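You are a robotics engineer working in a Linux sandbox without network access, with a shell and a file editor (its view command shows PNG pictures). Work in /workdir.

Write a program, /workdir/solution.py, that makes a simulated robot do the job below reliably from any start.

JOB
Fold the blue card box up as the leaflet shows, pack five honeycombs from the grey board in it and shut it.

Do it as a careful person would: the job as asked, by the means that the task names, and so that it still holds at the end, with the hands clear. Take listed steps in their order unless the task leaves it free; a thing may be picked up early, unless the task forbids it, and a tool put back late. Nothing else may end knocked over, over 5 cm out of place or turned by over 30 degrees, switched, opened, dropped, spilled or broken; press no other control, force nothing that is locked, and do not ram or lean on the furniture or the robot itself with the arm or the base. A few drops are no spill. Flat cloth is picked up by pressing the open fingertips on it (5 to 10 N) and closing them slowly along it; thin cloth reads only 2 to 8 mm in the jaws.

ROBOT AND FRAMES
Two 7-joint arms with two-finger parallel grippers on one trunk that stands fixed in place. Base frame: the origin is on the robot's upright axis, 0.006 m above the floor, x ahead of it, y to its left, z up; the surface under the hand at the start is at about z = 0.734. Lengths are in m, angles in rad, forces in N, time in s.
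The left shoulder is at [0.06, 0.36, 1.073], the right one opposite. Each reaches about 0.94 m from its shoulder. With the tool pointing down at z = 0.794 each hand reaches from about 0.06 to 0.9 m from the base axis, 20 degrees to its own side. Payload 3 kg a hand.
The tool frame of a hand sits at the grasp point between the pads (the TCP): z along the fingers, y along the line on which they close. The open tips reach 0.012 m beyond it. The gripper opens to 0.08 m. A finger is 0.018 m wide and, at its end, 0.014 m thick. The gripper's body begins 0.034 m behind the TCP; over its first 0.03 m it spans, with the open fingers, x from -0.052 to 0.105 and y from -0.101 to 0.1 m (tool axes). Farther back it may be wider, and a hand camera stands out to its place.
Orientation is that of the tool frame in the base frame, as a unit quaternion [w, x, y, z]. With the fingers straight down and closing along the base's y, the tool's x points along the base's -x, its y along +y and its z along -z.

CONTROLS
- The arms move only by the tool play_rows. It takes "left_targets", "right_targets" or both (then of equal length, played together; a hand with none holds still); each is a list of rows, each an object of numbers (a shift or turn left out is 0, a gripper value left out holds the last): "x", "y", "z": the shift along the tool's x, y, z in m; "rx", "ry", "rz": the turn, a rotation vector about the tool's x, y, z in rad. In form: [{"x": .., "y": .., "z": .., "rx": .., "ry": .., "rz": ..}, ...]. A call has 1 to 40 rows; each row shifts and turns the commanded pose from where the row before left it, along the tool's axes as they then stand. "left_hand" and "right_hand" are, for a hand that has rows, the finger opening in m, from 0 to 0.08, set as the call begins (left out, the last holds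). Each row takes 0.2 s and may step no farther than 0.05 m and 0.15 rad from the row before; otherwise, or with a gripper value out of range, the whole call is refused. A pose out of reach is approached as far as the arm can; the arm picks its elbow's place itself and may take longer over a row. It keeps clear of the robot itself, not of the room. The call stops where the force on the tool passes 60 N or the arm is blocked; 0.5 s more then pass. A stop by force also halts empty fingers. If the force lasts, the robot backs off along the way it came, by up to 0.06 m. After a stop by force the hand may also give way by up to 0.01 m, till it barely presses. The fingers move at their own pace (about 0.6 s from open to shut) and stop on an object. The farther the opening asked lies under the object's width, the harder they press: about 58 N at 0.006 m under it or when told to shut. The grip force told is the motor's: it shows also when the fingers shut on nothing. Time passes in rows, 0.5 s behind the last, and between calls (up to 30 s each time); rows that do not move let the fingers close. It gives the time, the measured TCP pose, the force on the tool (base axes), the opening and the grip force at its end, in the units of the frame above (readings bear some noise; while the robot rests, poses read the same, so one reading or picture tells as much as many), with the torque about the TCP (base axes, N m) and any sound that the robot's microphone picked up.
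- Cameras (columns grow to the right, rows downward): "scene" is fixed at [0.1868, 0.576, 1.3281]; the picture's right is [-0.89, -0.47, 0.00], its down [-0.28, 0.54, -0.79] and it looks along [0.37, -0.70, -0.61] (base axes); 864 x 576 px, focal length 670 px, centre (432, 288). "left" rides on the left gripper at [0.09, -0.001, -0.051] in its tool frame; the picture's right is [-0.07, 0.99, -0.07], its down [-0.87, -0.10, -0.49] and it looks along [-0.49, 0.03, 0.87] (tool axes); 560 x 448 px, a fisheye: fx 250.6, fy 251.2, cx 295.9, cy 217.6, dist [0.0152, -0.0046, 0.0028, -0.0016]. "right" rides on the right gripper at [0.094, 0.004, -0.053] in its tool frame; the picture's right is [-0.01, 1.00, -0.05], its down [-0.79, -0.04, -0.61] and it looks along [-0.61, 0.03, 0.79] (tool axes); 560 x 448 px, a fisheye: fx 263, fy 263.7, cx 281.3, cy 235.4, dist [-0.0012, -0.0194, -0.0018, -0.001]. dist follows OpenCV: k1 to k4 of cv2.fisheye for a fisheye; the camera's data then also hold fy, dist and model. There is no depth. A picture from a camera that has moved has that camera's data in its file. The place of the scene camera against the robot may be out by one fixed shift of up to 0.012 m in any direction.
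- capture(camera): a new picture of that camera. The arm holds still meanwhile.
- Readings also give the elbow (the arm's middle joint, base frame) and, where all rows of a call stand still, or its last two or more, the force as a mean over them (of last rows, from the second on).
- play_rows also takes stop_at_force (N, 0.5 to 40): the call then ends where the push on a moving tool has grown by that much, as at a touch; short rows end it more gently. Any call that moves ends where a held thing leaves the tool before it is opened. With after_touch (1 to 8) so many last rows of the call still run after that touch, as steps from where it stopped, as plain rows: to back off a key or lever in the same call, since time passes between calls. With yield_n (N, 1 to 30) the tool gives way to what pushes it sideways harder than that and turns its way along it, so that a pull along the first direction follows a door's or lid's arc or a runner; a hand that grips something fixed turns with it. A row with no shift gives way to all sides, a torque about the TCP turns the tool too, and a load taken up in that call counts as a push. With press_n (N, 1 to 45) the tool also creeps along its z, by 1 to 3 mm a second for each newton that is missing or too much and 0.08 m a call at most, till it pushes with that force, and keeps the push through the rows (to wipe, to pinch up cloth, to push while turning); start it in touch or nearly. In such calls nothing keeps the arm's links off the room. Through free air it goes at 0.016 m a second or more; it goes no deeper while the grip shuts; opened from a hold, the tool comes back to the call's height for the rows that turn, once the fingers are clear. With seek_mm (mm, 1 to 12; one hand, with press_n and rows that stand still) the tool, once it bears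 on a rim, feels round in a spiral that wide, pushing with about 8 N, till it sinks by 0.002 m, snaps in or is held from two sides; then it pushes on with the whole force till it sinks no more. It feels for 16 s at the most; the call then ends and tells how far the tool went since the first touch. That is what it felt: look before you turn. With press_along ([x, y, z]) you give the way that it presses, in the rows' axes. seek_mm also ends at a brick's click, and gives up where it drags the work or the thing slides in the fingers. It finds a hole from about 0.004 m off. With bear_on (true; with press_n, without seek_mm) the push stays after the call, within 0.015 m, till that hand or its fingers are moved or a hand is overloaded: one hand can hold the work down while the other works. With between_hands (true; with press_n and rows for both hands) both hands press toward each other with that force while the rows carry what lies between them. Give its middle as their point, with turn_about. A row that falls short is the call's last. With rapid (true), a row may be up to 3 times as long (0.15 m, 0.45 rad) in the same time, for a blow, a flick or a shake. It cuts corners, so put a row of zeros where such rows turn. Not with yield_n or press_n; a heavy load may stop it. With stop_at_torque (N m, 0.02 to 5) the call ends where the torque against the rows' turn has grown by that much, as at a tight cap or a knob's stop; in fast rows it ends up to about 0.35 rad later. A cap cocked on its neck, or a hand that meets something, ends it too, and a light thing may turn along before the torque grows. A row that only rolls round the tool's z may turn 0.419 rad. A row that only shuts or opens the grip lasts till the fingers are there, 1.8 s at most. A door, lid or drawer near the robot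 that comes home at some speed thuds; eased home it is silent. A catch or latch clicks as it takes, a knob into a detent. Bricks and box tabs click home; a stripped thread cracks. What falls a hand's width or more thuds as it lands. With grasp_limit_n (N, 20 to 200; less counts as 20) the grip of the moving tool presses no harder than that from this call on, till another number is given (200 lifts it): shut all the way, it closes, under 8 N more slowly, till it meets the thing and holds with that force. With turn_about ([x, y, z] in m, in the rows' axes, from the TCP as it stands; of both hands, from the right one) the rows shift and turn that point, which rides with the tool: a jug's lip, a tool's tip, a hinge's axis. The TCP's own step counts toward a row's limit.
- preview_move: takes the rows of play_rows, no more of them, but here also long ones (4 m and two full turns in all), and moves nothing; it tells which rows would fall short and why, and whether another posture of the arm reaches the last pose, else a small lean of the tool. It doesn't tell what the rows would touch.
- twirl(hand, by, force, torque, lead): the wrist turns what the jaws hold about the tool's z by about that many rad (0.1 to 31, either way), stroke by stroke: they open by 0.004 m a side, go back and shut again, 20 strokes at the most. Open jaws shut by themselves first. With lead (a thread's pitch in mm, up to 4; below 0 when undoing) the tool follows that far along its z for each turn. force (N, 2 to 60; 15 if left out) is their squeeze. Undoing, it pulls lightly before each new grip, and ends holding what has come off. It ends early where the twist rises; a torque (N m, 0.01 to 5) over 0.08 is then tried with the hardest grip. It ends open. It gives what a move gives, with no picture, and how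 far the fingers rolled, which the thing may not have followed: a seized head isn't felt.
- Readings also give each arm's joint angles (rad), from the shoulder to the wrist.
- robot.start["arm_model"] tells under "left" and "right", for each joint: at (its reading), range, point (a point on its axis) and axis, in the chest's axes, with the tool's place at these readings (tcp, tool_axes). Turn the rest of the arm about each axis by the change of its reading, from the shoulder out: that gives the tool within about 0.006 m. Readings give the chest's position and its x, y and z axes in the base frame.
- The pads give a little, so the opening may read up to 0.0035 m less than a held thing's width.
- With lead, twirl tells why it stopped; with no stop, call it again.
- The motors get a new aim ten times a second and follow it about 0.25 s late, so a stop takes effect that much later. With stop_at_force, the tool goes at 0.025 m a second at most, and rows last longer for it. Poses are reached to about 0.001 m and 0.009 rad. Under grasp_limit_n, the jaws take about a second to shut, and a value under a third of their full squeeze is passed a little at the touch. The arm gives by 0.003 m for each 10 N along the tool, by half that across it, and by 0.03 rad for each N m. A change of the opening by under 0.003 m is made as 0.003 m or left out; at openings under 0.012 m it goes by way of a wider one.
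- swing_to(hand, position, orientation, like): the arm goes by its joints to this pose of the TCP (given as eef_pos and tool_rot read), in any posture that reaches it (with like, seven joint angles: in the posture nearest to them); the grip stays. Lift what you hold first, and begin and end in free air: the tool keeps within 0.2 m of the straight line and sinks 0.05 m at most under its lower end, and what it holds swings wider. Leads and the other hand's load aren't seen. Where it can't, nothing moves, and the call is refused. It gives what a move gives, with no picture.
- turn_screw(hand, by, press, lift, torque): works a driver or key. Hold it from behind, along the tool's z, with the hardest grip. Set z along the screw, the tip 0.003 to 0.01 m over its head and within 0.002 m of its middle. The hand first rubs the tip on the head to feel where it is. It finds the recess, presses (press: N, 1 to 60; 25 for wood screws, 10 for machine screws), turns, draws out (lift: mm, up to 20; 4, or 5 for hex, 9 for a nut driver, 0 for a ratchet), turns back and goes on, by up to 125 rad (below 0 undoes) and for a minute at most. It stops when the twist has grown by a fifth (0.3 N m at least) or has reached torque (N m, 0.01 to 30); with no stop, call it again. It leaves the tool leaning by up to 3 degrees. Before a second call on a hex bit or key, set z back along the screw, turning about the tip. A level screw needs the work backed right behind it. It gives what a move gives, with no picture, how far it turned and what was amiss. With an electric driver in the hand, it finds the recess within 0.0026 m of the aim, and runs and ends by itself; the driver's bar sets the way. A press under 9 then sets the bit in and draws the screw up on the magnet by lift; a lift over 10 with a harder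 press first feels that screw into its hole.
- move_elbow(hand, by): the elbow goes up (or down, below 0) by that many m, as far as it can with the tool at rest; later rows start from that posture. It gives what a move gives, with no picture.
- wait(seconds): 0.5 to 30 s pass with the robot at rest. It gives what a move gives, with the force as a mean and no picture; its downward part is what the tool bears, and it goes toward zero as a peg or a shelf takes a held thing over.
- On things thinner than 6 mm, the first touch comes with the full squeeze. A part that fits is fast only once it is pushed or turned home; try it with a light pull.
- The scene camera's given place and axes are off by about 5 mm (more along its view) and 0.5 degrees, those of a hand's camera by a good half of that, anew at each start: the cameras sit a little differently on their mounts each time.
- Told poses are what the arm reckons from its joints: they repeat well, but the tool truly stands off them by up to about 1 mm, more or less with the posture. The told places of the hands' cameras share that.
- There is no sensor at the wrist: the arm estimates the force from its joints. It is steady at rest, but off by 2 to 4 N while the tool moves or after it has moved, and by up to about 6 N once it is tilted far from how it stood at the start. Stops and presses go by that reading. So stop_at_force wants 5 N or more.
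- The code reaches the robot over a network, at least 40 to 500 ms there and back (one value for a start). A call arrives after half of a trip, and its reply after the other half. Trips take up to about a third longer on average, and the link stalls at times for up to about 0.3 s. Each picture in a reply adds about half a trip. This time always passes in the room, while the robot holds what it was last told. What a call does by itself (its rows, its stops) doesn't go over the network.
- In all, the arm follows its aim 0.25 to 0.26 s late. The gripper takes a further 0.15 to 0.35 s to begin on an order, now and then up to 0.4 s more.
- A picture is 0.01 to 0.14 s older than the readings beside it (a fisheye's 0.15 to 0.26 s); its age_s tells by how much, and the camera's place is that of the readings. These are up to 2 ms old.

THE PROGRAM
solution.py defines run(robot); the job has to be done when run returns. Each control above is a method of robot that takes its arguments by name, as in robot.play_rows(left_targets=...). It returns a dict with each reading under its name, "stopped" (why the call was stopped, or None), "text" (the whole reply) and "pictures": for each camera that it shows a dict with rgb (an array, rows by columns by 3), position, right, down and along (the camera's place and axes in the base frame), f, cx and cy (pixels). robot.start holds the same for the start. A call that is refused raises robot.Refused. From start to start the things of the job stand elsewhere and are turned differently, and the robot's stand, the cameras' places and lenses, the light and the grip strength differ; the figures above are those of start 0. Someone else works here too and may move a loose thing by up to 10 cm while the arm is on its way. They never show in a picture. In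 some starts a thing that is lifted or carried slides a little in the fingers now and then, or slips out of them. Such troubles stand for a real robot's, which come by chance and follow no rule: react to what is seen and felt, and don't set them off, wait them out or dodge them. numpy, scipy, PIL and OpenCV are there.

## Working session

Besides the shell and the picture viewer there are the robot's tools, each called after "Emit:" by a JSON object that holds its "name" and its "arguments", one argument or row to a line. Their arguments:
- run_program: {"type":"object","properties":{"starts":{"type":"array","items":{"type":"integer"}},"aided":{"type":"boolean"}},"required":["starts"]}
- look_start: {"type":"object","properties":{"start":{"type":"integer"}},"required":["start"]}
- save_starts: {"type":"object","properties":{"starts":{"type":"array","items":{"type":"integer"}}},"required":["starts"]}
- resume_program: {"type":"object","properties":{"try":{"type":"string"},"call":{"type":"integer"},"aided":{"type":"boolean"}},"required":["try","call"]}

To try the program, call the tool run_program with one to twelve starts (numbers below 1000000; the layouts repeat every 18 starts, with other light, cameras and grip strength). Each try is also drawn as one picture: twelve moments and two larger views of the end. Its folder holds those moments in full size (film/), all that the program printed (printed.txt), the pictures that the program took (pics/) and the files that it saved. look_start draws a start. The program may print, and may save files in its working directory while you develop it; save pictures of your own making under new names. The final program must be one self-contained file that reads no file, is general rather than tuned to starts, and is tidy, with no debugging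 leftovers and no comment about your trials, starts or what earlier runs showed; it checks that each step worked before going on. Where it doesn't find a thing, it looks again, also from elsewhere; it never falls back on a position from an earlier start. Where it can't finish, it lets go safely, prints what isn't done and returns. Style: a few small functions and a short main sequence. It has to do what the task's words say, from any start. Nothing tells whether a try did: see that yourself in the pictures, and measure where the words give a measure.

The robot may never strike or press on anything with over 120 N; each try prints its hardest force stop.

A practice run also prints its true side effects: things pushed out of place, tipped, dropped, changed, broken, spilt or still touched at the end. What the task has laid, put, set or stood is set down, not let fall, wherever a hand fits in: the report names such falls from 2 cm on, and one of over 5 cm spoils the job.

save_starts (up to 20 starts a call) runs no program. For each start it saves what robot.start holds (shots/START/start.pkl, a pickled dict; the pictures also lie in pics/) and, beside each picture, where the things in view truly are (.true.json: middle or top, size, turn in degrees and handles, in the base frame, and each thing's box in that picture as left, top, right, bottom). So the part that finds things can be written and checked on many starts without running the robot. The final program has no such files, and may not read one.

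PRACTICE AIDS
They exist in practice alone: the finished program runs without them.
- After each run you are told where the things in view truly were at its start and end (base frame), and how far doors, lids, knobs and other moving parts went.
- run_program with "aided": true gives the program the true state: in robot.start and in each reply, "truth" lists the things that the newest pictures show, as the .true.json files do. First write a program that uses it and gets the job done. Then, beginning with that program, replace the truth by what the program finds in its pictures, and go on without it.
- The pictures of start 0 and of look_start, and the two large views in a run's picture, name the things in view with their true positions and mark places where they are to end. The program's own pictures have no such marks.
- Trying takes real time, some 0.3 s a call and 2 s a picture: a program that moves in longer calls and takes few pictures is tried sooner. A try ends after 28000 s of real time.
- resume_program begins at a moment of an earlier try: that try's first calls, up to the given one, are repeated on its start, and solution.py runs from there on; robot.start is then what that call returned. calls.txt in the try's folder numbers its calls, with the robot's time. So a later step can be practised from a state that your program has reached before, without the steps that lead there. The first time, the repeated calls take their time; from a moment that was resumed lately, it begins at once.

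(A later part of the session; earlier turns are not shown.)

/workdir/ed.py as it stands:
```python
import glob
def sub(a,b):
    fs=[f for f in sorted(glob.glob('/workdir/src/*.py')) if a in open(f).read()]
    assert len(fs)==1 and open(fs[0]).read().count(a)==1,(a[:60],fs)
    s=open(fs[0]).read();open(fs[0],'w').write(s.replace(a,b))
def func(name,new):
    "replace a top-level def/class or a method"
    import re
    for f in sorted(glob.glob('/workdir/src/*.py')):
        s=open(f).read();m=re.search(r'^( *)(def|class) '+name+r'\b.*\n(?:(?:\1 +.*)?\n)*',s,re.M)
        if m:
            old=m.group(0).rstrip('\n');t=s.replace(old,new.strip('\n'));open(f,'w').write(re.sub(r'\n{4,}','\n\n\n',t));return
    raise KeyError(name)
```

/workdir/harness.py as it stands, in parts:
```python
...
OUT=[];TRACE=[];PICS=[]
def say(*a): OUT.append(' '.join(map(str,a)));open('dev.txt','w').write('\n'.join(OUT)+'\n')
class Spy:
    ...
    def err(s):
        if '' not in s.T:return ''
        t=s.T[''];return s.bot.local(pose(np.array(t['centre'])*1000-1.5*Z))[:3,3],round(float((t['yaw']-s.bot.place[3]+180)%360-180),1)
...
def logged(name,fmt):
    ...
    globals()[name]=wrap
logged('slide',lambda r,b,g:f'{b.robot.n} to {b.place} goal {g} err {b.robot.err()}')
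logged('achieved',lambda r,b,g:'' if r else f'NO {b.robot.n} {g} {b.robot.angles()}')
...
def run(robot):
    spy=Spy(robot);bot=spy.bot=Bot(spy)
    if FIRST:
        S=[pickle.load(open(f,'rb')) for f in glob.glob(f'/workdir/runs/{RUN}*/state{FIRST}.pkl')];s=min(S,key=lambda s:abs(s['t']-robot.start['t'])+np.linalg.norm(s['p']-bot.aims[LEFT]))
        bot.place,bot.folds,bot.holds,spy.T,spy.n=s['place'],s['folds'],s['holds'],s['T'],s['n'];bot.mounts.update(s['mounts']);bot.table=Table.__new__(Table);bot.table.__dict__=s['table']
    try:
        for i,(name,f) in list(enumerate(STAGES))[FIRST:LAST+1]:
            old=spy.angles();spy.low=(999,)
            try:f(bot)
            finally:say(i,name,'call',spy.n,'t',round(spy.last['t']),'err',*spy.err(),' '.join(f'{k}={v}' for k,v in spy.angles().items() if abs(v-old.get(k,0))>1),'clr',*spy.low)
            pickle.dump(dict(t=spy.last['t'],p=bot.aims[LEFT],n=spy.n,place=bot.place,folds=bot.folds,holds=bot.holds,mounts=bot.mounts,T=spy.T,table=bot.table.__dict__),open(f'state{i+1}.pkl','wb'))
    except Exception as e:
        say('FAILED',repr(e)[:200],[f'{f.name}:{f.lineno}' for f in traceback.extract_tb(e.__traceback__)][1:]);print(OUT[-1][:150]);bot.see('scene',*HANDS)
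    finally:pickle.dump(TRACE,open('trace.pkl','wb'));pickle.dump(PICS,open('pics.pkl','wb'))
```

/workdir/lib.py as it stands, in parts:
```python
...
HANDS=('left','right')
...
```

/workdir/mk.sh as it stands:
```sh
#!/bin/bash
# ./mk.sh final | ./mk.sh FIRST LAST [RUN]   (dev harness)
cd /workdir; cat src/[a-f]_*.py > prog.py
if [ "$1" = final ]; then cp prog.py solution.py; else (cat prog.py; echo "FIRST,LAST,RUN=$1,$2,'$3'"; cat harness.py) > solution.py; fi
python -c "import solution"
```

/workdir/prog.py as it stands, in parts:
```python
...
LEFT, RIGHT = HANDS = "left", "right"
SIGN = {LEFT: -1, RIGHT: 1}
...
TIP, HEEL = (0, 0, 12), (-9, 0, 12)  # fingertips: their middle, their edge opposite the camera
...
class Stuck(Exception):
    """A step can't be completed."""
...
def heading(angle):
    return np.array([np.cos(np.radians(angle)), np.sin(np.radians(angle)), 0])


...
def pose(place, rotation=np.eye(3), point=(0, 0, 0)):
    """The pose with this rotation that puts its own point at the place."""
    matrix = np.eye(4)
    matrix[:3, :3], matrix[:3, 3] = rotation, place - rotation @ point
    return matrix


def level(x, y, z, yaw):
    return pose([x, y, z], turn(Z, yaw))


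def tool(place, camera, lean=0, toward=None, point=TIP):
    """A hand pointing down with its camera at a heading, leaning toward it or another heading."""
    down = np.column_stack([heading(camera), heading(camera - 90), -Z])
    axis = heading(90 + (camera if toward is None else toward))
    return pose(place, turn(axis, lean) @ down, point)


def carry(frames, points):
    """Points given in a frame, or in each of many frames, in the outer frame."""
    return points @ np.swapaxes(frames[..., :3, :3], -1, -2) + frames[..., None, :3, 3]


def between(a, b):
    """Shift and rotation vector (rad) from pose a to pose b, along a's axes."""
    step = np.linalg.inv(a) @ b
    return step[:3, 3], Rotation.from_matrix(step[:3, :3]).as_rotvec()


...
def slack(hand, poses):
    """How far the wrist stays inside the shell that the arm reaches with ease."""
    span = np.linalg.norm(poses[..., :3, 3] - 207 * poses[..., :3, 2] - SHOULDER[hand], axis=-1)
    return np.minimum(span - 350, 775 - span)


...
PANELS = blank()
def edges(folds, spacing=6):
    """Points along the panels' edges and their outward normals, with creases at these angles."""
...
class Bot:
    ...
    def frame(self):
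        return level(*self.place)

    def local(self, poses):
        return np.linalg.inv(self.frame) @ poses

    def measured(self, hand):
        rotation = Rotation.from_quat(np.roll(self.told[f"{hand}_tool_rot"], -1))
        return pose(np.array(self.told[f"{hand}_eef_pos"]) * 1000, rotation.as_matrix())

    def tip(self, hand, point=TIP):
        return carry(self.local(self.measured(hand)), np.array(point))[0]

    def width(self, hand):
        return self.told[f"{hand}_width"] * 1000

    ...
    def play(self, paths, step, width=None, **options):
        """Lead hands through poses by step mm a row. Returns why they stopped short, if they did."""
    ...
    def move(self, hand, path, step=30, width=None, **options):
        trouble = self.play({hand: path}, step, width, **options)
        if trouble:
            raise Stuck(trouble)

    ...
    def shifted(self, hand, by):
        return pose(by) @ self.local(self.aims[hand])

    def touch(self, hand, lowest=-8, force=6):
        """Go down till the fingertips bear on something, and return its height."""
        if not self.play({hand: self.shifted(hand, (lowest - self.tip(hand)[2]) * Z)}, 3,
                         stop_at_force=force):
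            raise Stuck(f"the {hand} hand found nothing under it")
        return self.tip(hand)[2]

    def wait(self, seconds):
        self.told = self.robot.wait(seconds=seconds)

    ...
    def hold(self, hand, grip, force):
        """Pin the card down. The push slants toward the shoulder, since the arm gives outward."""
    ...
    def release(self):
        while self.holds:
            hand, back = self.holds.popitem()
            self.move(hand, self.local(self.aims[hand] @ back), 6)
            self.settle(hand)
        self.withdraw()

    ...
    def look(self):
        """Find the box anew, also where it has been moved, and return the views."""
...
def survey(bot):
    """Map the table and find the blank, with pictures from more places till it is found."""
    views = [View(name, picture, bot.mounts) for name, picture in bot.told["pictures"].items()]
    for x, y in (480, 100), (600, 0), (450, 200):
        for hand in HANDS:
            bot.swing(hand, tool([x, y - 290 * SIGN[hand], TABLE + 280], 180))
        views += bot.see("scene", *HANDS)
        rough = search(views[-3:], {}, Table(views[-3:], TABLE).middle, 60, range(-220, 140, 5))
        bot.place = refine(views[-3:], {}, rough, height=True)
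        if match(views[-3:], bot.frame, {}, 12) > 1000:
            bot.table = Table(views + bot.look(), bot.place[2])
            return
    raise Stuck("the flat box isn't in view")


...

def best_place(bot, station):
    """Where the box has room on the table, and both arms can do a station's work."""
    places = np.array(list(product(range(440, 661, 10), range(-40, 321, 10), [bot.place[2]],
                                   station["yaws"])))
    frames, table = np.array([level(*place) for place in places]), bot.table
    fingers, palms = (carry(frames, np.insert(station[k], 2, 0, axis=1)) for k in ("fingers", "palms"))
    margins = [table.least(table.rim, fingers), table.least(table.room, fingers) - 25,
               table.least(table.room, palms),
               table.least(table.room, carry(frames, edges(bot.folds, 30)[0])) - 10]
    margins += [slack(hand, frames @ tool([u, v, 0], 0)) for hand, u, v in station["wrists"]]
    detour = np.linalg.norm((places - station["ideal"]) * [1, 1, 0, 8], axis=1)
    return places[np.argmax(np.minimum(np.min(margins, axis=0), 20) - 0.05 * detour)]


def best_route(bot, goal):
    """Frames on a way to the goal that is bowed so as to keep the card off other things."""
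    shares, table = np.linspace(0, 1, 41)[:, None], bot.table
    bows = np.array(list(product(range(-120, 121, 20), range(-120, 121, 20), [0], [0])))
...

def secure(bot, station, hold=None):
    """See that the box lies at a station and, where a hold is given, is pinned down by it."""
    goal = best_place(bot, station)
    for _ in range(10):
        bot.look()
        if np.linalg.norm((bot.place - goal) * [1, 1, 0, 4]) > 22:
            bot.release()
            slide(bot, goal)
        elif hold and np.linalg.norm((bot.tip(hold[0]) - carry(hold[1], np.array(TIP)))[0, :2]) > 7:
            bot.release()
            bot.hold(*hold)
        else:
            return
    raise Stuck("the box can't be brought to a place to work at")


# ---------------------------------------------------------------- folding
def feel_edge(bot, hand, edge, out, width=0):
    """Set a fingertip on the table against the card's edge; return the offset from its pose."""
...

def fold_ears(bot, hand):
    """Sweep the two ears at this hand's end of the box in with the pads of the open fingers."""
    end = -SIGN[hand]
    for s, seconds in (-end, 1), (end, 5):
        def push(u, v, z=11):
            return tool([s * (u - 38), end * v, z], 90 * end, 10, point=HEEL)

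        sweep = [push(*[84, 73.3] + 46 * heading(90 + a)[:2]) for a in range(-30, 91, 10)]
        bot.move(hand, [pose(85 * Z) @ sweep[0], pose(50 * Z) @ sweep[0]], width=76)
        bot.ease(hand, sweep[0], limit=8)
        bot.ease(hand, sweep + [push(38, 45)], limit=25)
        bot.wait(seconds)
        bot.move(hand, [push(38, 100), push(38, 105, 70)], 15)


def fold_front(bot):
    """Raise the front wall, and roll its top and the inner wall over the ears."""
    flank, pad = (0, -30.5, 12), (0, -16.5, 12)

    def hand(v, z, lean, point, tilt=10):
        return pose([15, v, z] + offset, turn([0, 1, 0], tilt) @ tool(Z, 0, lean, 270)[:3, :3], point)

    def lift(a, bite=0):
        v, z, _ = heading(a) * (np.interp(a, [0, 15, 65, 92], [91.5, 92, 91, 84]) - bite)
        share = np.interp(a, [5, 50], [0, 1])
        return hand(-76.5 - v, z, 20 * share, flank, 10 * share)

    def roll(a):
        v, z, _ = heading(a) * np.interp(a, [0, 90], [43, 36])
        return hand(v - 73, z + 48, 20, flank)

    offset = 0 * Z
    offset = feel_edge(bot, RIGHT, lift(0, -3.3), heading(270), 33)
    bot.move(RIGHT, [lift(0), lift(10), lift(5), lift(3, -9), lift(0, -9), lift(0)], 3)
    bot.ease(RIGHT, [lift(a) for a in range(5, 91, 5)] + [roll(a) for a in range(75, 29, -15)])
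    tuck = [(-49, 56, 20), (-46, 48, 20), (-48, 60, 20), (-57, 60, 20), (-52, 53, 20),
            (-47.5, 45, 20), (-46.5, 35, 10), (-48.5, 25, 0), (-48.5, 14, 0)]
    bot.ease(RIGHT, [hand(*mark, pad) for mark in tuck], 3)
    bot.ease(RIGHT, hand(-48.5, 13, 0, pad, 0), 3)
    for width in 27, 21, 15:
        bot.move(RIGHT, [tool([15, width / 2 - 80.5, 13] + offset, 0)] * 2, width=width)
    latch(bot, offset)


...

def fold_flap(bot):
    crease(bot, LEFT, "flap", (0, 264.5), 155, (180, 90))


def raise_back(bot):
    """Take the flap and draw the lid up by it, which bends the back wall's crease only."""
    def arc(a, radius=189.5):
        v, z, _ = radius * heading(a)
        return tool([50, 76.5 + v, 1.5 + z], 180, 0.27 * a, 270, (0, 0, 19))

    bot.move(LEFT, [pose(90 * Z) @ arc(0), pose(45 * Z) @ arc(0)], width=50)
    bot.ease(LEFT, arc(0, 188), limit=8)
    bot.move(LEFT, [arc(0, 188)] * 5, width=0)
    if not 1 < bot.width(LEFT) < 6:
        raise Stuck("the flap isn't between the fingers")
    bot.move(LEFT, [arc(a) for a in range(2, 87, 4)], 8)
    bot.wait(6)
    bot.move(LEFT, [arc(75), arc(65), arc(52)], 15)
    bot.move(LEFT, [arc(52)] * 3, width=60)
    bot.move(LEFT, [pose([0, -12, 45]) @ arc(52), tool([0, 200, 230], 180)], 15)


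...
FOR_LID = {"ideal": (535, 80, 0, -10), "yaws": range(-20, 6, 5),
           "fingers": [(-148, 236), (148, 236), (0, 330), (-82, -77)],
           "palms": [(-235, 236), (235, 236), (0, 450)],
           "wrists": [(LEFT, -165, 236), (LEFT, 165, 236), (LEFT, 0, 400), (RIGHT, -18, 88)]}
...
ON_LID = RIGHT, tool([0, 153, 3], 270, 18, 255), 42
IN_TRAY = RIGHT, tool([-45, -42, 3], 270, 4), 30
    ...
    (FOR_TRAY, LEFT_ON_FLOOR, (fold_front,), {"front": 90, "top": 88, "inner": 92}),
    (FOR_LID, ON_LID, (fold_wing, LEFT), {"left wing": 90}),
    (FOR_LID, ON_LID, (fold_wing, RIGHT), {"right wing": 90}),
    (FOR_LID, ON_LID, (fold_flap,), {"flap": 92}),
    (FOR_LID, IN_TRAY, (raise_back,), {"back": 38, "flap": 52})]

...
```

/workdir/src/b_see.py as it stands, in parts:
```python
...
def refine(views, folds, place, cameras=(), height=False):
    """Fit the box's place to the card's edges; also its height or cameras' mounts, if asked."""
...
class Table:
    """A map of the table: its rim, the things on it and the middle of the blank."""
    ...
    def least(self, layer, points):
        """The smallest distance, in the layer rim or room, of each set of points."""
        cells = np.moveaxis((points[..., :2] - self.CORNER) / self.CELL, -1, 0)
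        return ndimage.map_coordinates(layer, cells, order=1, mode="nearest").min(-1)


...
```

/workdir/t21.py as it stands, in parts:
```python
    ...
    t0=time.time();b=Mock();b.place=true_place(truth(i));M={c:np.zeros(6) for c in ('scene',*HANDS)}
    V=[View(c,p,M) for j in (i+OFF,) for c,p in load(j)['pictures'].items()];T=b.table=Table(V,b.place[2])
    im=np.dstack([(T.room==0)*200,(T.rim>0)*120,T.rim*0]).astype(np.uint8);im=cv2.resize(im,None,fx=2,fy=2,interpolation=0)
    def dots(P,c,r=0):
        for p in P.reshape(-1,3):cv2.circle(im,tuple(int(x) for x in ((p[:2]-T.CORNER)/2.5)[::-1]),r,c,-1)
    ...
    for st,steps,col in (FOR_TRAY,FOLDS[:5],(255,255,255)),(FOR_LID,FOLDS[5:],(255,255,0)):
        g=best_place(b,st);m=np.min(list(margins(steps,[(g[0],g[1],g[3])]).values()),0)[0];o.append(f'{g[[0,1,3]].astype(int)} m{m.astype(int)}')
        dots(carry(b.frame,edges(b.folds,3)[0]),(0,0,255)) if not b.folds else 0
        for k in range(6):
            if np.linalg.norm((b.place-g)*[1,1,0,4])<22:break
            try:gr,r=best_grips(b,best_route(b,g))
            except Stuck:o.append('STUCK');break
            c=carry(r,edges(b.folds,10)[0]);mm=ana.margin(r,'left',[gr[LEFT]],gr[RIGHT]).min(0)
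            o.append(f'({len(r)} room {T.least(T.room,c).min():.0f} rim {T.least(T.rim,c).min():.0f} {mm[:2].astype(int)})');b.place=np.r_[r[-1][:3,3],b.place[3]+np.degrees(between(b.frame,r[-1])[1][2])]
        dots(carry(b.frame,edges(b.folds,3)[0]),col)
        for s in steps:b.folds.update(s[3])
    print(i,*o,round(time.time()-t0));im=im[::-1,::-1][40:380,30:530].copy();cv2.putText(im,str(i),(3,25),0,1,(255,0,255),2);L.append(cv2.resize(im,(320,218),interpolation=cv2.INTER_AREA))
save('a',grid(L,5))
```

```bash
cd /workdir && python - <<'E'
from ed import *
sub('''            bot.table = Table(views + bot.look(), bot.place[2])
''','''            views += bot.look()
            bot.table = Table(views, bot.place[2])
            bot.place = refine(views[-6:], {}, bot.place, list(bot.mounts))
''')
func('best_place','''
def best_place(bot, station):
    """Where the box has room and both arms can do a station's work; its own place if that will do."""
    places = np.array([bot.place, *product(range(440, 661, 10), range(-40, 321, 10),
                                           [bot.place[2]], station["yaws"])])
    frames, table = np.array([level(*place) for place in places]), bot.table
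    fingers, palms = (carry(frames, np.insert(station[k], 2, 0, axis=1)) for k in ("fingers", "palms"))
    margins = [table.least(table.rim, fingers), table.least(table.room, fingers) - 10,
               table.least(table.room, palms),
               table.least(table.room, carry(frames, edges(bot.folds, 30)[0])) - 10]
    margins += [slack(hand, frames @ tool([u, v, 0], 0)) for hand, u, v in station["wrists"]]
    detour = np.linalg.norm((places - station["ideal"]) * [1, 1, 0, 8], axis=1)
    scores = np.minimum(np.min(margins, axis=0), 20) - 0.05 * detour
    best = places[scores.argmax()]
    off = np.linalg.norm((best - bot.place) * [1, 1, 0, 4])
    return bot.place if off < (40 if scores[0] > scores.max() - 12 else 12) else best
''')
func('best_grips','''
def best_notches(bot, route):
    """A notch of the blank and its way out for each hand, and how far they can follow the route."""
    def notch(s, front):
        u, v, out = (89, -147.5, 315) if front else (116.5, 139.5, 24)
        return tool([s * u, v, 0], 90 - 90 * s), heading(out) * [s, 1, 1]

    choices, table = [], bot.table
    for s, front in (1, True), (-1, True), (1, False):
        notches = {LEFT: notch(-s, False), RIGHT: notch(s, front)}
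        tips = carry(route, np.array([grip[:3, 3] for grip, _ in notches.values()]))
        across = tips[:, 0] - tips[:, 1]
        margin = np.min([across[:, 1] - 130, table.least(table.rim, tips),
                         *(slack(hand, route @ notches[hand][0]) + 10 for hand in HANDS)], axis=0)
        count = np.argmin(np.r_[margin > 0, False])
        choices.append((count, margin[:max(count, 1)].min(), notches))
    count, _, notches = max(choices, key=lambda choice: choice[:2])
    if count < 2:
        raise Stuck("the box lies out of reach")
    return notches, route[:count]
''')
func('slide','''
def slide(bot, route):
    """Lead the flat blank along between fingertips that stand in two of its notches."""
    notches, route = best_notches(bot, route)
    for hand, (grip, out) in notches.items():
        bot.move(hand, [pose(14 * out + z * Z) @ grip for z in (100, 55)], width=0)
    heights = [bot.touch(hand, -25) for hand in HANDS]
    if np.ptp(heights) < 2.5:
        bot.place[2] += np.mean(heights)
        route = pose(np.mean(heights) * Z) @ route
        bot.play({hand: grip for hand, (grip, _) in notches.items()}, 4)
        bot.play({hand: bot.local(route) @ grip for hand, (grip, _) in notches.items()}, 15)
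        bot.moved(route[-1])
    bot.play({hand: [bot.shifted(hand, 8 * out + z * Z) for z in (2, 30)]
              for hand, (_, out) in notches.items()}, 10)


def drag(bot, route):
    """Lead the box along by its right side wall."""
    grip = tool([81.5, -40, 25], 270)
    bot.move(RIGHT, [pose(z * Z) @ grip for z in (80, 35)], width=40)
    bot.ease(RIGHT, grip, limit=8)
    bot.move(RIGHT, [grip] * 5, width=0)
    if not 1 < bot.width(RIGHT) < 6:
        raise Stuck("the side wall isn't between the fingers")
    bot.move(RIGHT, bot.local(route[::2]) @ grip, 12)
    bot.moved(route[-1])
    bot.move(RIGHT, [grip] * 5 + [pose(40 * Z) @ grip], width=22)
''')
func('secure','''
def secure(bot, station, hold=None):
    """See that the box lies at a station and, where a hold is given, is pinned down by it."""
    for _ in range(10):
        bot.look()
        goal = best_place(bot, station)
        if goal is not bot.place:
            bot.release()
            (drag if bot.folds else slide)(bot, best_route(bot, goal))
        elif hold and np.linalg.norm((bot.tip(hold[0]) - carry(hold[1], np.array(TIP)))[0, :2]) > 7:
            bot.release()
            bot.hold(*hold)
        else:
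            return
    raise Stuck("the box can't be brought to a place to work at")
''')
sub('''    def measured(self, hand):''','''    def moved(self, frame):
        self.place = np.r_[frame[:3, 3], self.place[3] + np.degrees(between(self.frame, frame)[1][2])]

    def measured(self, hand):''')
func('crease','''
def crease(bot, hand, name, root, angle, cameras, seconds=7):
    """Lift a panel by its edge and bend it to an angle; it springs back by about 40 %."""
    away, outline = PANELS[name][2:]
    out, root, first = heading(away), np.r_[root, 0.0], int(bot.folds.get(name, 0))
    depth = max((outline - root[:2]) @ out[:2])
    flank = np.array([0, 14 * np.sign(heading(cameras[0] + 90) @ out), 12])
    pusher = flank if cameras[0] == cameras[1] else np.array(HEEL)

    def arc(a, bite=4.5):
        share, radius = np.interp(a, [65, 105], [0, 1]), depth - np.interp(a, [50, 85], [bite, 9])
        return tool(root + radius * heading(a) @ [out, Z, Z], np.interp(share, [0, 1], cameras),
                    np.interp(a, [10, 50], [0, 14]), away, flank + share * (pusher - flank))

    if first < 20:
        first, root = 0, root + feel_edge(bot, hand, arc(0, 0), out)
    else:
        bot.move(hand, [pose(20 * out + z * Z) @ arc(first) for z in (70, 35)], width=0)
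        bot.ease(hand, pose(20 * out) @ arc(first), limit=8)
    bot.ease(hand, [arc(a) for a in range(angle, first - 1, -5)][::-1])
    bot.wait(seconds)
    bot.move(hand, [arc(a) for a in range(angle, 59, -15)] + [pose(15 * out + 50 * Z) @ arc(60)], 12)
''')
func('fold_ears','''
def fold_ears(bot, hand):
    """Sweep the two ears at this hand's end of the box in with the pads of the open fingers."""
    end = -SIGN[hand]
    for s, seconds in (-end, 1), (end, 5):
        def push(u, v, z=11):
            return tool([s * (u - 38), end * v, z], 90 * end, 10, point=HEEL)

        bot.move(hand, [push(122, 105, 95), push(122, 105, 60)], width=76)
        bot.ease(hand, push(122, 105), limit=8)
        sweep = [push(*[84, 73.3] + 46 * heading(90 + a)[:2]) for a in range(-30, 91, 10)]
        bot.ease(hand, sweep + [push(38, 45)], limit=25)
        bot.wait(seconds)
        bot.move(hand, [push(38, 100), push(38, 105, 70)], 15)


def square_sides(bot):
    """Push the side walls upright, so that the front wall comes to rest on their ends."""
    for s in -1, 1:
        def push(u, z):
            return tool([s * (u - 25), -58, z], 270, 14, point=HEEL)

        bot.move(RIGHT, [push(104, 95), push(104, 60)], width=50)
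        bot.ease(RIGHT, [push(104, 30), push(81, 30)], limit=15)
        bot.wait(3)
        bot.move(RIGHT, [push(83, 30), push(86, 30), push(95, 30), push(95, 70)], 15)
''')
sub('''    offset = 0 * Z
''','''    square_sides(bot)
    offset = 0 * Z
''')
sub('''    tuck = [(-49, 56, 20), (-46, 48, 20), (-48, 60, 20), (-57, 60, 20), (-52, 53, 20),
            (-47.5, 45, 20), (-46.5, 35, 10), (-48.5, 25, 0), (-48.5, 14, 0)]
    bot.ease(RIGHT, [hand(*mark, pad) for mark in tuck], 3)
''','''    bot.play({RIGHT: [hand(-49, 56, 20, pad), hand(-46, 48, 20, pad)]}, 3, stop_at_force=15)
    for ease in 9, 12, 15:
        tuck = [(-48, 60, 20), (-48 - ease, 60, 20), (-43 - ease, 53, 20), (-38.5 - ease, 45, 20),
                (-46.5, 35, 10), (-48.5, 25, 0), (-48.5, 14, 0)]
        if not bot.play({RIGHT: [hand(*mark, pad) for mark in tuck]}, 3, stop_at_force=25):
            break
    else:
        raise Stuck("the inner wall doesn't pass the ears")
''')
func('fold_flap','''
def tilt_flap(bot):
    """Lift the flap just so far that the lid can be taken by it."""
    crease(bot, LEFT, "flap", (0, 264.5), 65, (180, 180), 2)


def fold_flap(bot):
    crease(bot, LEFT, "flap", (0, 264.5), 155, (180, 90))
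''')
func('raise_back','''
def fold_back(bot, lean, last):
    """Draw the lid up by its flap, which bends the back wall's crease only; let go at angle last."""
    def arc(a, radius=189.5):
        v, z, _ = radius * heading(a)
        return tool([50, 76.5 + v, 1.5 + z], 180, lean + 0.3 * a, 270, (0, 0, 19 - lean / 3))

    over = pose([0, -0.8 * lean, 0]) @ arc(0, 188)
    bot.move(LEFT, [pose(90 * Z) @ over, pose(45 * Z) @ over], width=50 + lean)
    bot.ease(LEFT, over, limit=8)
    bot.move(LEFT, arc(0, 188), 4)
    bot.move(LEFT, [arc(0, 188)] * 5, width=0)
    if not 1 < bot.width(LEFT) < 6:
        raise Stuck("the flap isn't between the fingers")
    bot.move(LEFT, [arc(a) for a in range(2, 87, 4)], 8)
    bot.wait(6 if last else 0.5)
    bot.move(LEFT, [arc(a) for a in range(last, 86, 6)][::-1], 20)
    bot.move(LEFT, [arc(last)] * 4, width=50 + lean)
    bot.move(LEFT, [pose([0, 15 - last / 2, 45]) @ arc(last), tool([0, 200, 230], 180)], 15)
''')
sub('''    (FOR_LID, ON_LID, (fold_wing, LEFT)''','''    (FOR_LID, ON_LID, (tilt_flap,), {"flap": 35}),
    (FOR_LID, IN_TRAY, (fold_back, -22, 0), {"flap": 30}),
    (FOR_LID, ON_LID, (fold_wing, LEFT)''')
sub("(raise_back,)","(fold_back, 0, 52)")
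s=open('harness.py').read()
s=s.replace("logged('slide',lambda r,b,g:f'{b.robot.n} to {b.place} goal {g} err {b.robot.err()}')","for n in 'slide','drag':logged(n,lambda r,b,g:f'{b.robot.n} to {b.place.round()} err {b.robot.err()[0]} {b.robot.err()[1]}')")
s=s.replace("say('FAILED',repr(e)[:200]","say('FAILED',repr(e)[:75]").replace("print(OUT[-1][:150])","print(OUT[-1][:30])")
open('harness.py','w').write(s)
s=open('t21.py').read()
a=s.index("        for k in range(6):");b=s.index("        dots(carry(b.frame,edges(b.folds,3)[0]),col)")
s=s[:a]+'''        for k in range(6):
            if np.linalg.norm((b.place-g)*[1,1,0,4])<12:break
            r=best_route(b,g);mm=np.zeros(3)
            if not b.folds:
                try:gr,r=best_notches(b,r)
                except Stuck:o.append('STUCK');break
                mm=ana.margin(r,'left',[gr[LEFT][0]],gr[RIGHT][0]).min(0)
            c=carry(r,edges(b.folds,10)[0])
            o.append(f'({len(r)} room {T.least(T.room,c).min():.0f} rim {T.least(T.rim,c).min():.0f} {mm.astype(int) if mm.any() else ""})');b.moved(r[-1])
'''+s[b:]
s=s.replace("for j in (i+OFF,)","for j in (i,i+18)")
open('t21.py','w').write(s)
E
./mk.sh 0 7; python t21.py 0
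```

```text
0 [540 130 -40] m[15 49 63] (41 room 22 rim 7 [182 103  51]) [540  80 -10] m[21 29 62] (41 room 198 rim 51 ) 2
1 [540 130 -40] m[15 49 63] (41 room 34 rim -22 [152  56  10]) [540  80 -10] m[21 29 62] (41 room 115 rim 41 ) 2
2 [550 140 -40] m[15 56 64] (21 room 27 rim 17 [ 68  -7 104]) (41 room 37 rim 9 [168 100 104]) [540  80 -10] m[21 29 62] (41 room 68 rim 56 ) 2
3 [550 260 -40] m[15  6 69] (35 room 0 rim -66 [114  74  -6]) (41 room 6 rim 70 [182  72 112]) [490 180 -15] m[  5 -12  68] (41 room 6 rim 92 ) 2
4 [540 130 -40] m[15 49 63] (41 room 88 rim -11 [139  41  -2]) [550  80 -10] m[19 26 63] (41 room 181 rim 22 ) 2
5 [590 180 -40] m[15 20 71] (41 room 0 rim -11 [182  76 112]) [540 110 -10] m[17 12 64] (41 room 12 rim 101 ) 2
6 [540 130 -40] m[15 49 63] (37 room 0 rim -203 [120  36  -7]) (41 room 0 rim -7 [182 148  91]) [550 110 -20] m[-2 -1 73] (41 room 0 rim 51 ) 2
7 [540 130 -40] m[15 49 63] (41 room 29 rim -4 [157  84 102]) [540  80 -10] m[21 29 62] (41 room 73 rim 56 ) 2
8 [570 130 -40] m[15 59 67] (41 room 30 rim -22 [182   0  93]) [570  80 -10] m[15 15 66] (41 room 34 rim 36 ) 1
9 [510 240 -45] m[15 23 57] (41 room 33 rim 21 [176 133 119]) [470 170 -20] m[ 2  0 69] (41 room 27 rim 55 ) 2
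10 [540 130 -40] m[15 49 63] (41 room 51 rim -8 [182  92 101]) [530  80 -10] m[22 20 61] (41 room 51 rim 161 ) 2
11 [540 130 -40] m[15 49 63] (41 room 30 rim 5 [182  64 102]) [540 100 -10] m[18 19 63] (41 room 34 rim 171 ) 2
12 [540 130 -40] m[15 49 63] (26 room 39 rim 8 [126  -8 122]) (41 room 74 rim 4 [182 147 102]) [540  80 -10] m[21 29 62] (41 room 174 rim 61 ) 2
13 [540 130 -40] m[15 49 63] STUCK [540  80 -10] m[21 29 62] (41 room 18 rim 70 ) 1
14 [530 130 -40] m[15 41 61] (41 room 20 rim 59 [182  69 101]) [600  60  -5] m[21 15 64] (41 room 26 rim 206 ) 2
15 [510 220 -40] m[15 12 61] (41 room 0 rim 12 [182  30  97]) [460 180 -20] m[ 2 -2 69] (41 room 8 rim 78 ) 2
16 [540 130 -40] m[15 49 63] (41 room 18 rim 65 [161  91  94]) [530  80 -10] m[22 20 61] (41 room 72 rim 165 ) 2
17 [540 130 -40] m[15 49 63] (41 room 36 rim 28 [153  81  99]) [540  80 -10] m[21 29 62] (41 room 86 rim 96 ) 2
```

```bash
cd /workdir && python - <<'E'
from ed import *
func('best_notches','''
def best_notches(bot, route):
    """A notch of the blank and its way out for each hand, and how far they can follow the route."""
    def notch(s, front):
        u, v, out = (89, -147.5, 315) if front else (116.5, 139.5, 24)
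        return tool([s * u, v, 0], 90 - 90 * s), heading(out) * [s, 1, 1]

    choices = []
    for s, in_front in product((-1, 1), (None, *HANDS)):
        notches = {hand: notch(s * SIGN[hand], hand == in_front) for hand in HANDS}
        poses = {hand: route @ notches[hand][0] for hand in HANDS}
        margins = [(poses[LEFT] - poses[RIGHT])[:, 1, 3] - 130]
        for hand, path in poses.items():
            margins += [slack(hand, path) + 10, bot.table.least(bot.table.rim, path[:, None, :3, 3]),
                        100 + 200 * path[:, :3, 0] @ heading(180 + 100 * SIGN[hand])]
        margin = np.min(margins, axis=0)
        count = np.argmin(np.r_[margin > 0, False])
        choices.append((count, margin[:max(count, 1)].min(), notches))
    count, _, notches = max(choices, key=lambda choice: choice[:2])
    if count < 2:
        raise Stuck("the box lies out of reach")
    return notches, route[:count]
''')
E
./mk.sh 0 13; python t21.py 0 | sed 's/) \[.*//' | sed -n '2,5p;7p;13,14p'
```

```text
1 [540 130 -40] m[15 49 63] (41 room 34 rim -22 [152  56  10]
2 [550 140 -40] m[15 56 64] (21 room 27 rim 17 [ 68  -7 104]) (41 room 37 rim 9 [168 100 104]
3 [550 260 -40] m[15  6 69] (24 room 0 rim -66 [120  91   9]) (41 room 6 rim 73 [182  33  97]
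4 [540 130 -40] m[15 49 63] (29 room 88 rim -11 [140  80   5]) (41 room 164 rim 15 [182 115  70]
6 [540 130 -40] m[15 49 63] (31 room 0 rim -203 [131  36  14]) (41 room 0 rim -7 [182  97  75]
12 [540 130 -40] m[15 49 63] (26 room 39 rim 8 [126  -8 122]) (41 room 74 rim 4 [182 147 102]
13 [540 130 -40] m[15 49 63] (26 room 18 rim 14 [155  54  98]) (41 room 124 rim 14 [182 113 102]
```

Emit:
{"name": "run_program", "arguments": {
  "starts": [3,6,8,13],
  "aided": true
}}

```text
start 3: the program ran to its end; ended at 568 s after 250 calls; force stops 0; side effects: cake box right side is still touched; picture: runs/048_start3/film.png
truly, at the start (base frame, m): blue card box middle [0.395, 0.293, 0.738], turned 9.0 degrees; honeycomb middle [0.647, -0.04, 0.765], turned -89.0 degrees; blue card box inside top [0.395, 0.294, 0.74], turned 9.0 degrees; honeycomb middle [0.628, 0.027, 0.765], turned -176.0 degrees; honeycomb middle [0.478, 0.017, 0.765], turned -140.0 degrees; honeycomb middle [0.5, -0.035, 0.765], turned -83.0 degrees; honeycomb middle [0.567, -0.013, 0.765], turned 64.0 degrees; blue card box right side middle [0.498, 0.31, 0.738], turned to 0.0 degrees (shut 90.0, open 0.0); blue card box right back ear middle [0.481, 0.407, 0.738], turned to 0.0 degrees (shut 90.0, open 0.0); blue card box right front ear middle [0.514, 0.209, 0.738], turned to -0.0 degrees (shut 90.0, open 0.0); blue card box right lid wing middle [0.456, 0.501, 0.738], turned to 0.0 degrees (shut 90.0, open 0.0); blue card box back wall middle [0.379, 0.391, 0.738], turned to -0.0 degrees (shut 90.0, open 0.0); box leaflet middle [0.893, 0.417, 0.869], turned -86.0 degrees; blue card box front wall middle [0.411, 0.195, 0.738], turned to -0.0 degrees (shut 90.0,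 open 0.0); blue card box wall top middle [0.415, 0.169, 0.738], turned to -0.0 degrees (shut 90.0, open 0.0); blue card box inner wall middle [0.419, 0.144, 0.738], turned to 0.0 degrees (shut 90.0, open 0.0)
truly, at the end (base frame, m): blue card box middle [0.457, 0.191, 0.738], turned -20.0 degrees; blue card box inside top [0.458, 0.193, 0.74], turned -20.0 degrees; honeycomb middle [0.628, 0.027, 0.765], turned -176.0 degrees; honeycomb middle [0.478, 0.017, 0.765], turned -140.0 degrees; honeycomb middle [0.5, -0.035, 0.765], turned -83.0 degrees; honeycomb middle [0.567, -0.013, 0.765], turned 64.0 degrees; blue card box right side middle [0.534, 0.163, 0.761], turned to 88.9 degrees (shut 90.0, open 0.0); grey board middle [0.562, 0.003, 0.747], turned 94.0 degrees; blue card box wall top middle [0.432, 0.122, 0.784], turned to 85.8 degrees (shut 90.0, open 0.0); blue card box inner wall middle [0.433, 0.126, 0.762], turned to 93.3 degrees (shut 90.0, open 0.0); blue card box front wall middle [0.431, 0.119, 0.761], turned to 89.4 degrees (shut 90.0, open 0.0); blue card box lid flap middle [0.544, 0.431, 0.833], turned to 26.3 degrees (shut 90.0, open 0.0); blue card box right back ear middle [0.537, 0.246, 0.761], turned to 78.1 degrees (shut 90.0, open 0.0); blue card box lid middle [0.519, 0.363, 0.782], turned to 18.4 degrees (shut 90.0, open 0.0); blue card box left lid wing middle [0.431, 0.398, 0.784], turned to 0.2 degrees (shut 90.0, open 0.0); blue card box left front ear middle [0.382, 0.14, 0.761], turned to 89.6 degrees (shut 90.0, open 0.0)
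truly, parts that move: blue card box right side turns from 90 (shut) to 0 (open) degrees: 0 at the start, 0 to 141.7 on the way, 88.9 at the end; blue card box right back ear turns from 90 (shut) to 0 (open) degrees: 0 at the start, -15.2 to 135.2 on the way, 78.1 at the end; blue card box right front ear turns from 90 (shut) to 0 (open) degrees: -0 at the start, -15.3 to 128.5 on the way, 89.6 at the end; blue card box right lid wing turns from 90 (shut) to 0 (open) degrees: 0 at the start, 0 to 0.2 on the way, 0.2 at the end; blue card box back wall turns from 90 (shut) to 0 (open) degrees: -0 at the start, -0.3 to 12.6 on the way, 12 at the end; blue card box front wall turns from 90 (shut) to 0 (open) degrees: -0 at the start, -0 to 96.8 on the way, 89.4 at the end; blue card box wall top turns from 90 (shut) to 0 (open) degrees: -0 at the start, -0 to 98.3 on the way, 85.8 at the end; blue card box inner wall turns from 90 (shut) to 0 (open) degrees: 0 at the start, 0 to 109.3 on the way, 93.3 at the end
FAILED Stuck("stopped in row 8

start 6: the program ran to its end; ended at 614 s after 279 calls; force stops 0; side effects: cake box is still touched; cake box flap is still touched; picture: runs/048_start6/film.png
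truly, at the start (base frame, m): blue card box middle [0.462, 0.156, 0.736], turned 47.0 degrees; honeycomb middle [0.429, -0.228, 0.763], turned 73.0 degrees; blue card box inside top [0.461, 0.157, 0.737], turned 47.0 degrees; honeycomb middle [0.456, -0.114, 0.763], turned -36.0 degrees; honeycomb middle [0.453, -0.171, 0.763], turned -73.0 degrees; honeycomb middle [0.507, -0.223, 0.763], turned 71.0 degrees; honeycomb middle [0.381, -0.114, 0.763], turned 97.0 degrees; blue card box right front ear middle [0.608, 0.162, 0.736], turned to -0.0 degrees (shut 90.0, open 0.0); grey board middle [0.444, -0.165, 0.744], turned 9.0 degrees; blue card box right side middle [0.534, 0.232, 0.736], turned to 0.0 degrees (shut 90.0, open 0.0); blue card box wall top middle [0.553, 0.07, 0.736], turned to -0.0 degrees (shut 90.0, open 0.0); blue card box front wall middle [0.534, 0.088, 0.736], turned to -0.0 degrees (shut 90.0, open 0.0); blue card box inner wall middle [0.572, 0.052, 0.736], turned to 0.0 degrees (shut 90.0, open 0.0); box leaflet middle [0.901, 0.066, 0.867], turned -81.0 degrees; blue card box right back ear middle [0.462, 0.299, 0.736], turned to 0.0 degrees (shut 90.0, open 0.0); blue card box left front ear middle [0.465, 0.01, 0.736], turned to -0.0 degrees (shut 90.0, open 0.0)
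truly, at the end (base frame, m): blue card box middle [0.537, 0.1, 0.736], turned -10.0 degrees; honeycomb middle [0.429, -0.228, 0.763], turned 73.0 degrees; blue card box inside top [0.537, 0.102, 0.737], turned -10.0 degrees; honeycomb middle [0.453, -0.171, 0.763], turned -73.0 degrees; blue card box inner wall middle [0.524, 0.031, 0.759], turned to 89.8 degrees (shut 90.0, open 0.0); blue card box front wall middle [0.523, 0.024, 0.758], turned to 89.3 degrees (shut 90.0, open 0.0); blue card box lid flap middle [0.586, 0.377, 0.745], turned to 14.7 degrees (shut 90.0, open 0.0); blue card box wall top middle [0.524, 0.027, 0.781], turned to 89.3 degrees (shut 90.0, open 0.0); blue card box left side middle [0.456, 0.114, 0.758], turned to 89.1 degrees (shut 90.0, open 0.0); blue card box right lid wing middle [0.664, 0.276, 0.738], turned to 0.2 degrees (shut 90.0, open 0.0); blue card box lid middle [0.571, 0.29, 0.738], turned to 1.6 degrees (shut 90.0, open 0.0); blue card box right front ear middle [0.576, 0.018, 0.759], turned to 89.6 degrees (shut 90.0, open 0.0); blue card box left back ear middle [0.494, 0.187, 0.758], turned to 78.1 degrees (shut 90.0, open 0.0); blue card box right side middle [0.617, 0.085, 0.758], turned to 89.1 degrees (shut 90.0, open 0.0); blue card box back wall middle [0.554, 0.198, 0.736], turned to 0.0 degrees (shut 90.0, open 0.0); blue card box right back ear middle [0.607, 0.168, 0.758], turned to 75.4 degrees (shut 90.0, open 0.0)
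truly, parts that move: blue card box right front ear turns from 90 (shut) to 0 (open) degrees: -0 at the start, -11.8 to 128.9 on the way, 89.6 at the end; blue card box right side turns from 90 (shut) to 0 (open) degrees: 0 at the start, 0 to 140.1 on the way, 89.1 at the end; blue card box wall top turns from 90 (shut) to 0 (open) degrees: -0 at the start, -0 to 98.1 on the way, 89.3 at the end; blue card box front wall turns from 90 (shut) to 0 (open) degrees: -0 at the start, -0 to 95.7 on the way, 89.3 at the end; blue card box inner wall turns from 90 (shut) to 0 (open) degrees: 0 at the start, 0 to 108.8 on the way, 89.8 at the end; blue card box right back ear turns from 90 (shut) to 0 (open) degrees: 0 at the start, -11.8 to 130.7 on the way, 75.4 at the end; blue card box left front ear turns from 90 (shut) to 0 (open) degrees: -0 at the start, -17.3 to 130 on the way, 89.6 at the end; blue card box right lid wing turns from 90 (shut) to 0 (open) degrees: 0 at the start, 0 to 0.2 on the way, 0.2 at the end
FAILED Stuck("the flap isn't b

start 8: the program ran to its end; ended at 397 s after 157 calls; force stops 0; side effects: cake box is still touched; cake box front is still touched; cake box inner is still touched; picture: runs/048_start8/film.png
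truly, at the start (base frame, m): blue card box middle [0.67, 0.211, 0.746], turned -18.0 degrees; honeycomb middle [0.703, -0.108, 0.771], turned 71.0 degrees; blue card box inside top [0.671, 0.212, 0.747], turned -18.0 degrees; honeycomb middle [0.628, -0.212, 0.771], turned 5.0 degrees; honeycomb middle [0.622, -0.143, 0.771], turned -43.0 degrees; honeycomb middle [0.65, -0.095, 0.771], turned 71.0 degrees; honeycomb middle [0.562, -0.17, 0.771], turned -12.0 degrees; blue card box left side middle [0.571, 0.242, 0.746], turned to 0.0 degrees (shut 90.0, open 0.0); blue card box front wall middle [0.64, 0.116, 0.746], turned to -0.0 degrees (shut 90.0, open 0.0); blue card box left front ear middle [0.54, 0.145, 0.746], turned to -0.0 degrees (shut 90.0, open 0.0); blue card box wall top middle [0.632, 0.091, 0.746], turned to -0.0 degrees (shut 90.0, open 0.0); blue card box inner wall middle [0.624, 0.067, 0.746], turned to 0.0 degrees (shut 90.0, open 0.0); blue card box left back ear middle [0.601, 0.336, 0.746], turned to 0.0 degrees (shut 90.0, open 0.0); blue card box back wall middle [0.7, 0.305, 0.746], turned to -0.0 degrees (shut 90.0, open 0.0); blue card box right side middle [0.769, 0.179, 0.746], turned to 0.0 degrees (shut 90.0, open 0.0); blue card box right front ear middle [0.738, 0.082, 0.746], turned to -0.0 degrees (shut 90.0, open 0.0)
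truly, at the end (base frame, m): blue card box middle [0.55, 0.129, 0.746], turned -45.0 degrees; honeycomb middle [0.703, -0.108, 0.771], turned 71.0 degrees; honeycomb middle [0.628, -0.212, 0.771], turned 5.0 degrees; honeycomb middle [0.622, -0.143, 0.771], turned -43.0 degrees; honeycomb middle [0.65, -0.095, 0.771], turned 71.0 degrees; honeycomb middle [0.562, -0.17, 0.771], turned -12.0 degrees; blue card box inner wall middle [0.504, 0.082, 0.771], turned to 91.6 degrees (shut 90.0, open 0.0); blue card box front wall middle [0.496, 0.074, 0.769], turned to 88.7 degrees (shut 90.0, open 0.0); blue card box right front ear middle [0.536, 0.039, 0.769], turned to 89.5 degrees (shut 90.0, open 0.0); blue card box left back ear middle [0.566, 0.225, 0.768], turned to 75.7 degrees (shut 90.0, open 0.0); blue card box wall top middle [0.498, 0.076, 0.792], turned to 77.0 degrees (shut 90.0, open 0.0); blue card box left side middle [0.492, 0.186, 0.769], turned to 90.0 degrees (shut 90.0, open 0.0); blue card box back wall middle [0.62, 0.199, 0.746], turned to 0.0 degrees (shut 90.0, open 0.0); blue card box right side middle [0.608, 0.071, 0.769], turned to 89.8 degrees (shut 90.0, open 0.0); blue card box right back ear middle [0.646, 0.145, 0.768], turned to 76.7 degrees (shut 90.0, open 0.0); blue card box lid middle [0.686, 0.266, 0.746], turned to -0.1 degrees (shut 90.0, open 0.0)
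truly, parts that move: blue card box left side turns from 90 (shut) to 0 (open) degrees: 0 at the start, 0 to 148 on the way, 90 at the end; blue card box front wall turns from 90 (shut) to 0 (open) degrees: -0 at the start, -0 to 96.4 on the way, 88.7 at the end; blue card box left front ear turns from 90 (shut) to 0 (open) degrees: -0 at the start, -34 to 134.7 on the way, 89.5 at the end; blue card box wall top turns from 90 (shut) to 0 (open) degrees: -0 at the start, -0 to 98.1 on the way, 77 at the end; blue card box inner wall turns from 90 (shut) to 0 (open) degrees: 0 at the start, 0 to 92.8 on the way, 91.6 at the end; blue card box left back ear turns from 90 (shut) to 0 (open) degrees: 0 at the start, -33.9 to 133.9 on the way, 75.7 at the end; blue card box back wall turns from 90 (shut) to 0 (open) degrees: -0 at the start, -0 to 0.1 on the way, 0 at the end; blue card box right side turns from 90 (shut) to 0 (open) degrees: 0 at the start, 0 to 144.7 on the way, 89.8 at the end
FAILED Stuck('stopped in row 7

start 13: the program ran to its end; ended at 235 s after 111 calls; force stops 0; side effects: the hand isn't clear of hex cake; picture: runs/048_start13/film.png
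truly, at the start (base frame, m): blue card box middle [0.506, -0.126, 0.743], turned -140.0 degrees; honeycomb middle [0.42, -0.413, 0.769], turned 78.0 degrees; blue card box inside top [0.507, -0.127, 0.745], turned -140.0 degrees; honeycomb middle [0.413, -0.332, 0.769], turned -133.0 degrees; honeycomb middle [0.372, -0.286, 0.769], turned 105.0 degrees; honeycomb middle [0.504, -0.358, 0.769], turned 15.0 degrees; honeycomb middle [0.331, -0.322, 0.769], turned -27.0 degrees; grey board middle [0.403, -0.346, 0.751], turned -127.0 degrees; blue card box left side middle [0.586, -0.059, 0.743], turned to 0.0 degrees (shut 90.0, open 0.0); blue card box left back ear middle [0.649, -0.135, 0.743], turned to 0.0 degrees (shut 90.0, open 0.0); blue card box left front ear middle [0.521, 0.019, 0.743], turned to -0.0 degrees (shut 90.0, open 0.0); blue card box back wall middle [0.569, -0.202, 0.743], turned to -0.0 degrees (shut 90.0, open 0.0); blue card box front wall middle [0.443, -0.049, 0.743], turned to -0.0 degrees (shut 90.0, open 0.0); blue card box right lid wing middle [0.558, -0.337, 0.743], turned to 0.0 degrees (shut 90.0, open 0.0); blue card box wall top middle [0.426, -0.029, 0.743], turned to -0.0 degrees (shut 90.0, open 0.0); blue card box left lid wing middle [0.703, -0.217, 0.743], turned to 0.0 degrees (shut 90.0, open 0.0)
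truly, at the end (base frame, m): blue card box middle [0.506, -0.126, 0.743], turned -140.0 degrees; honeycomb middle [0.421, -0.412, 0.769], turned 78.0 degrees; blue card box inside top [0.507, -0.127, 0.745], turned -140.0 degrees; honeycomb middle [0.414, -0.332, 0.769], turned -133.0 degrees; honeycomb middle [0.373, -0.286, 0.769], turned 105.0 degrees; honeycomb middle [0.504, -0.364, 0.769], turned 23.0 degrees; honeycomb middle [0.331, -0.322, 0.769], turned -27.0 degrees; blue card box left front ear middle [0.521, 0.019, 0.743], turned to -0.0 degrees (shut 90.0, open 0.0); blue card box right back ear middle [0.488, -0.268, 0.743], turned to 0.0 degrees (shut 90.0, open 0.0); blue card box right lid wing middle [0.558, -0.337, 0.743], turned to 0.0 degrees (shut 90.0, open 0.0); grey board middle [0.404, -0.345, 0.751], turned -127.0 degrees; blue card box inner wall middle [0.41, -0.009, 0.743], turned to 0.0 degrees (shut 90.0, open 0.0); blue card box wall top middle [0.426, -0.029, 0.743], turned to -0.0 degrees (shut 90.0, open 0.0); blue card box front wall middle [0.443, -0.049, 0.743], turned to -0.0 degrees (shut 90.0, open 0.0); blue card box lid middle [0.629, -0.275, 0.743], turned to 0.0 degrees (shut 90.0, open 0.0); blue card box back wall middle [0.569, -0.202, 0.743], turned to -0.0 degrees (shut 90.0, open 0.0)
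truly, parts that move: blue card box left side turns from 90 (shut) to 0 (open) degrees: 0 at the start, 0 to 0 on the way, 0 at the end; blue card box left back ear turns from 90 (shut) to 0 (open) degrees: 0 at the start, 0 to 0 on the way, 0 at the end; blue card box left front ear turns from 90 (shut) to 0 (open) degrees: -0 at the start, -0 to -0 on the way, -0 at the end; blue card box back wall turns from 90 (shut) to 0 (open) degrees: -0 at the start, -0 to -0 on the way, -0 at the end; blue card box front wall turns from 90 (shut) to 0 (open) degrees: -0 at the start, -0 to -0 on the way, -0 at the end; blue card box right lid wing turns from 90 (shut) to 0 (open) degrees: 0 at the start, 0 to 0 on the way, 0 at the end; blue card box wall top turns from 90 (shut) to 0 (open) degrees: -0 at the start, -0 to -0 on the way, -0 at the end; blue card box left lid wing turns from 90 (shut) to 0 (open) degrees: 0 at the start, 0 to 0 on the way, 0 at the end
FAILED Stuck("the box can't be
```

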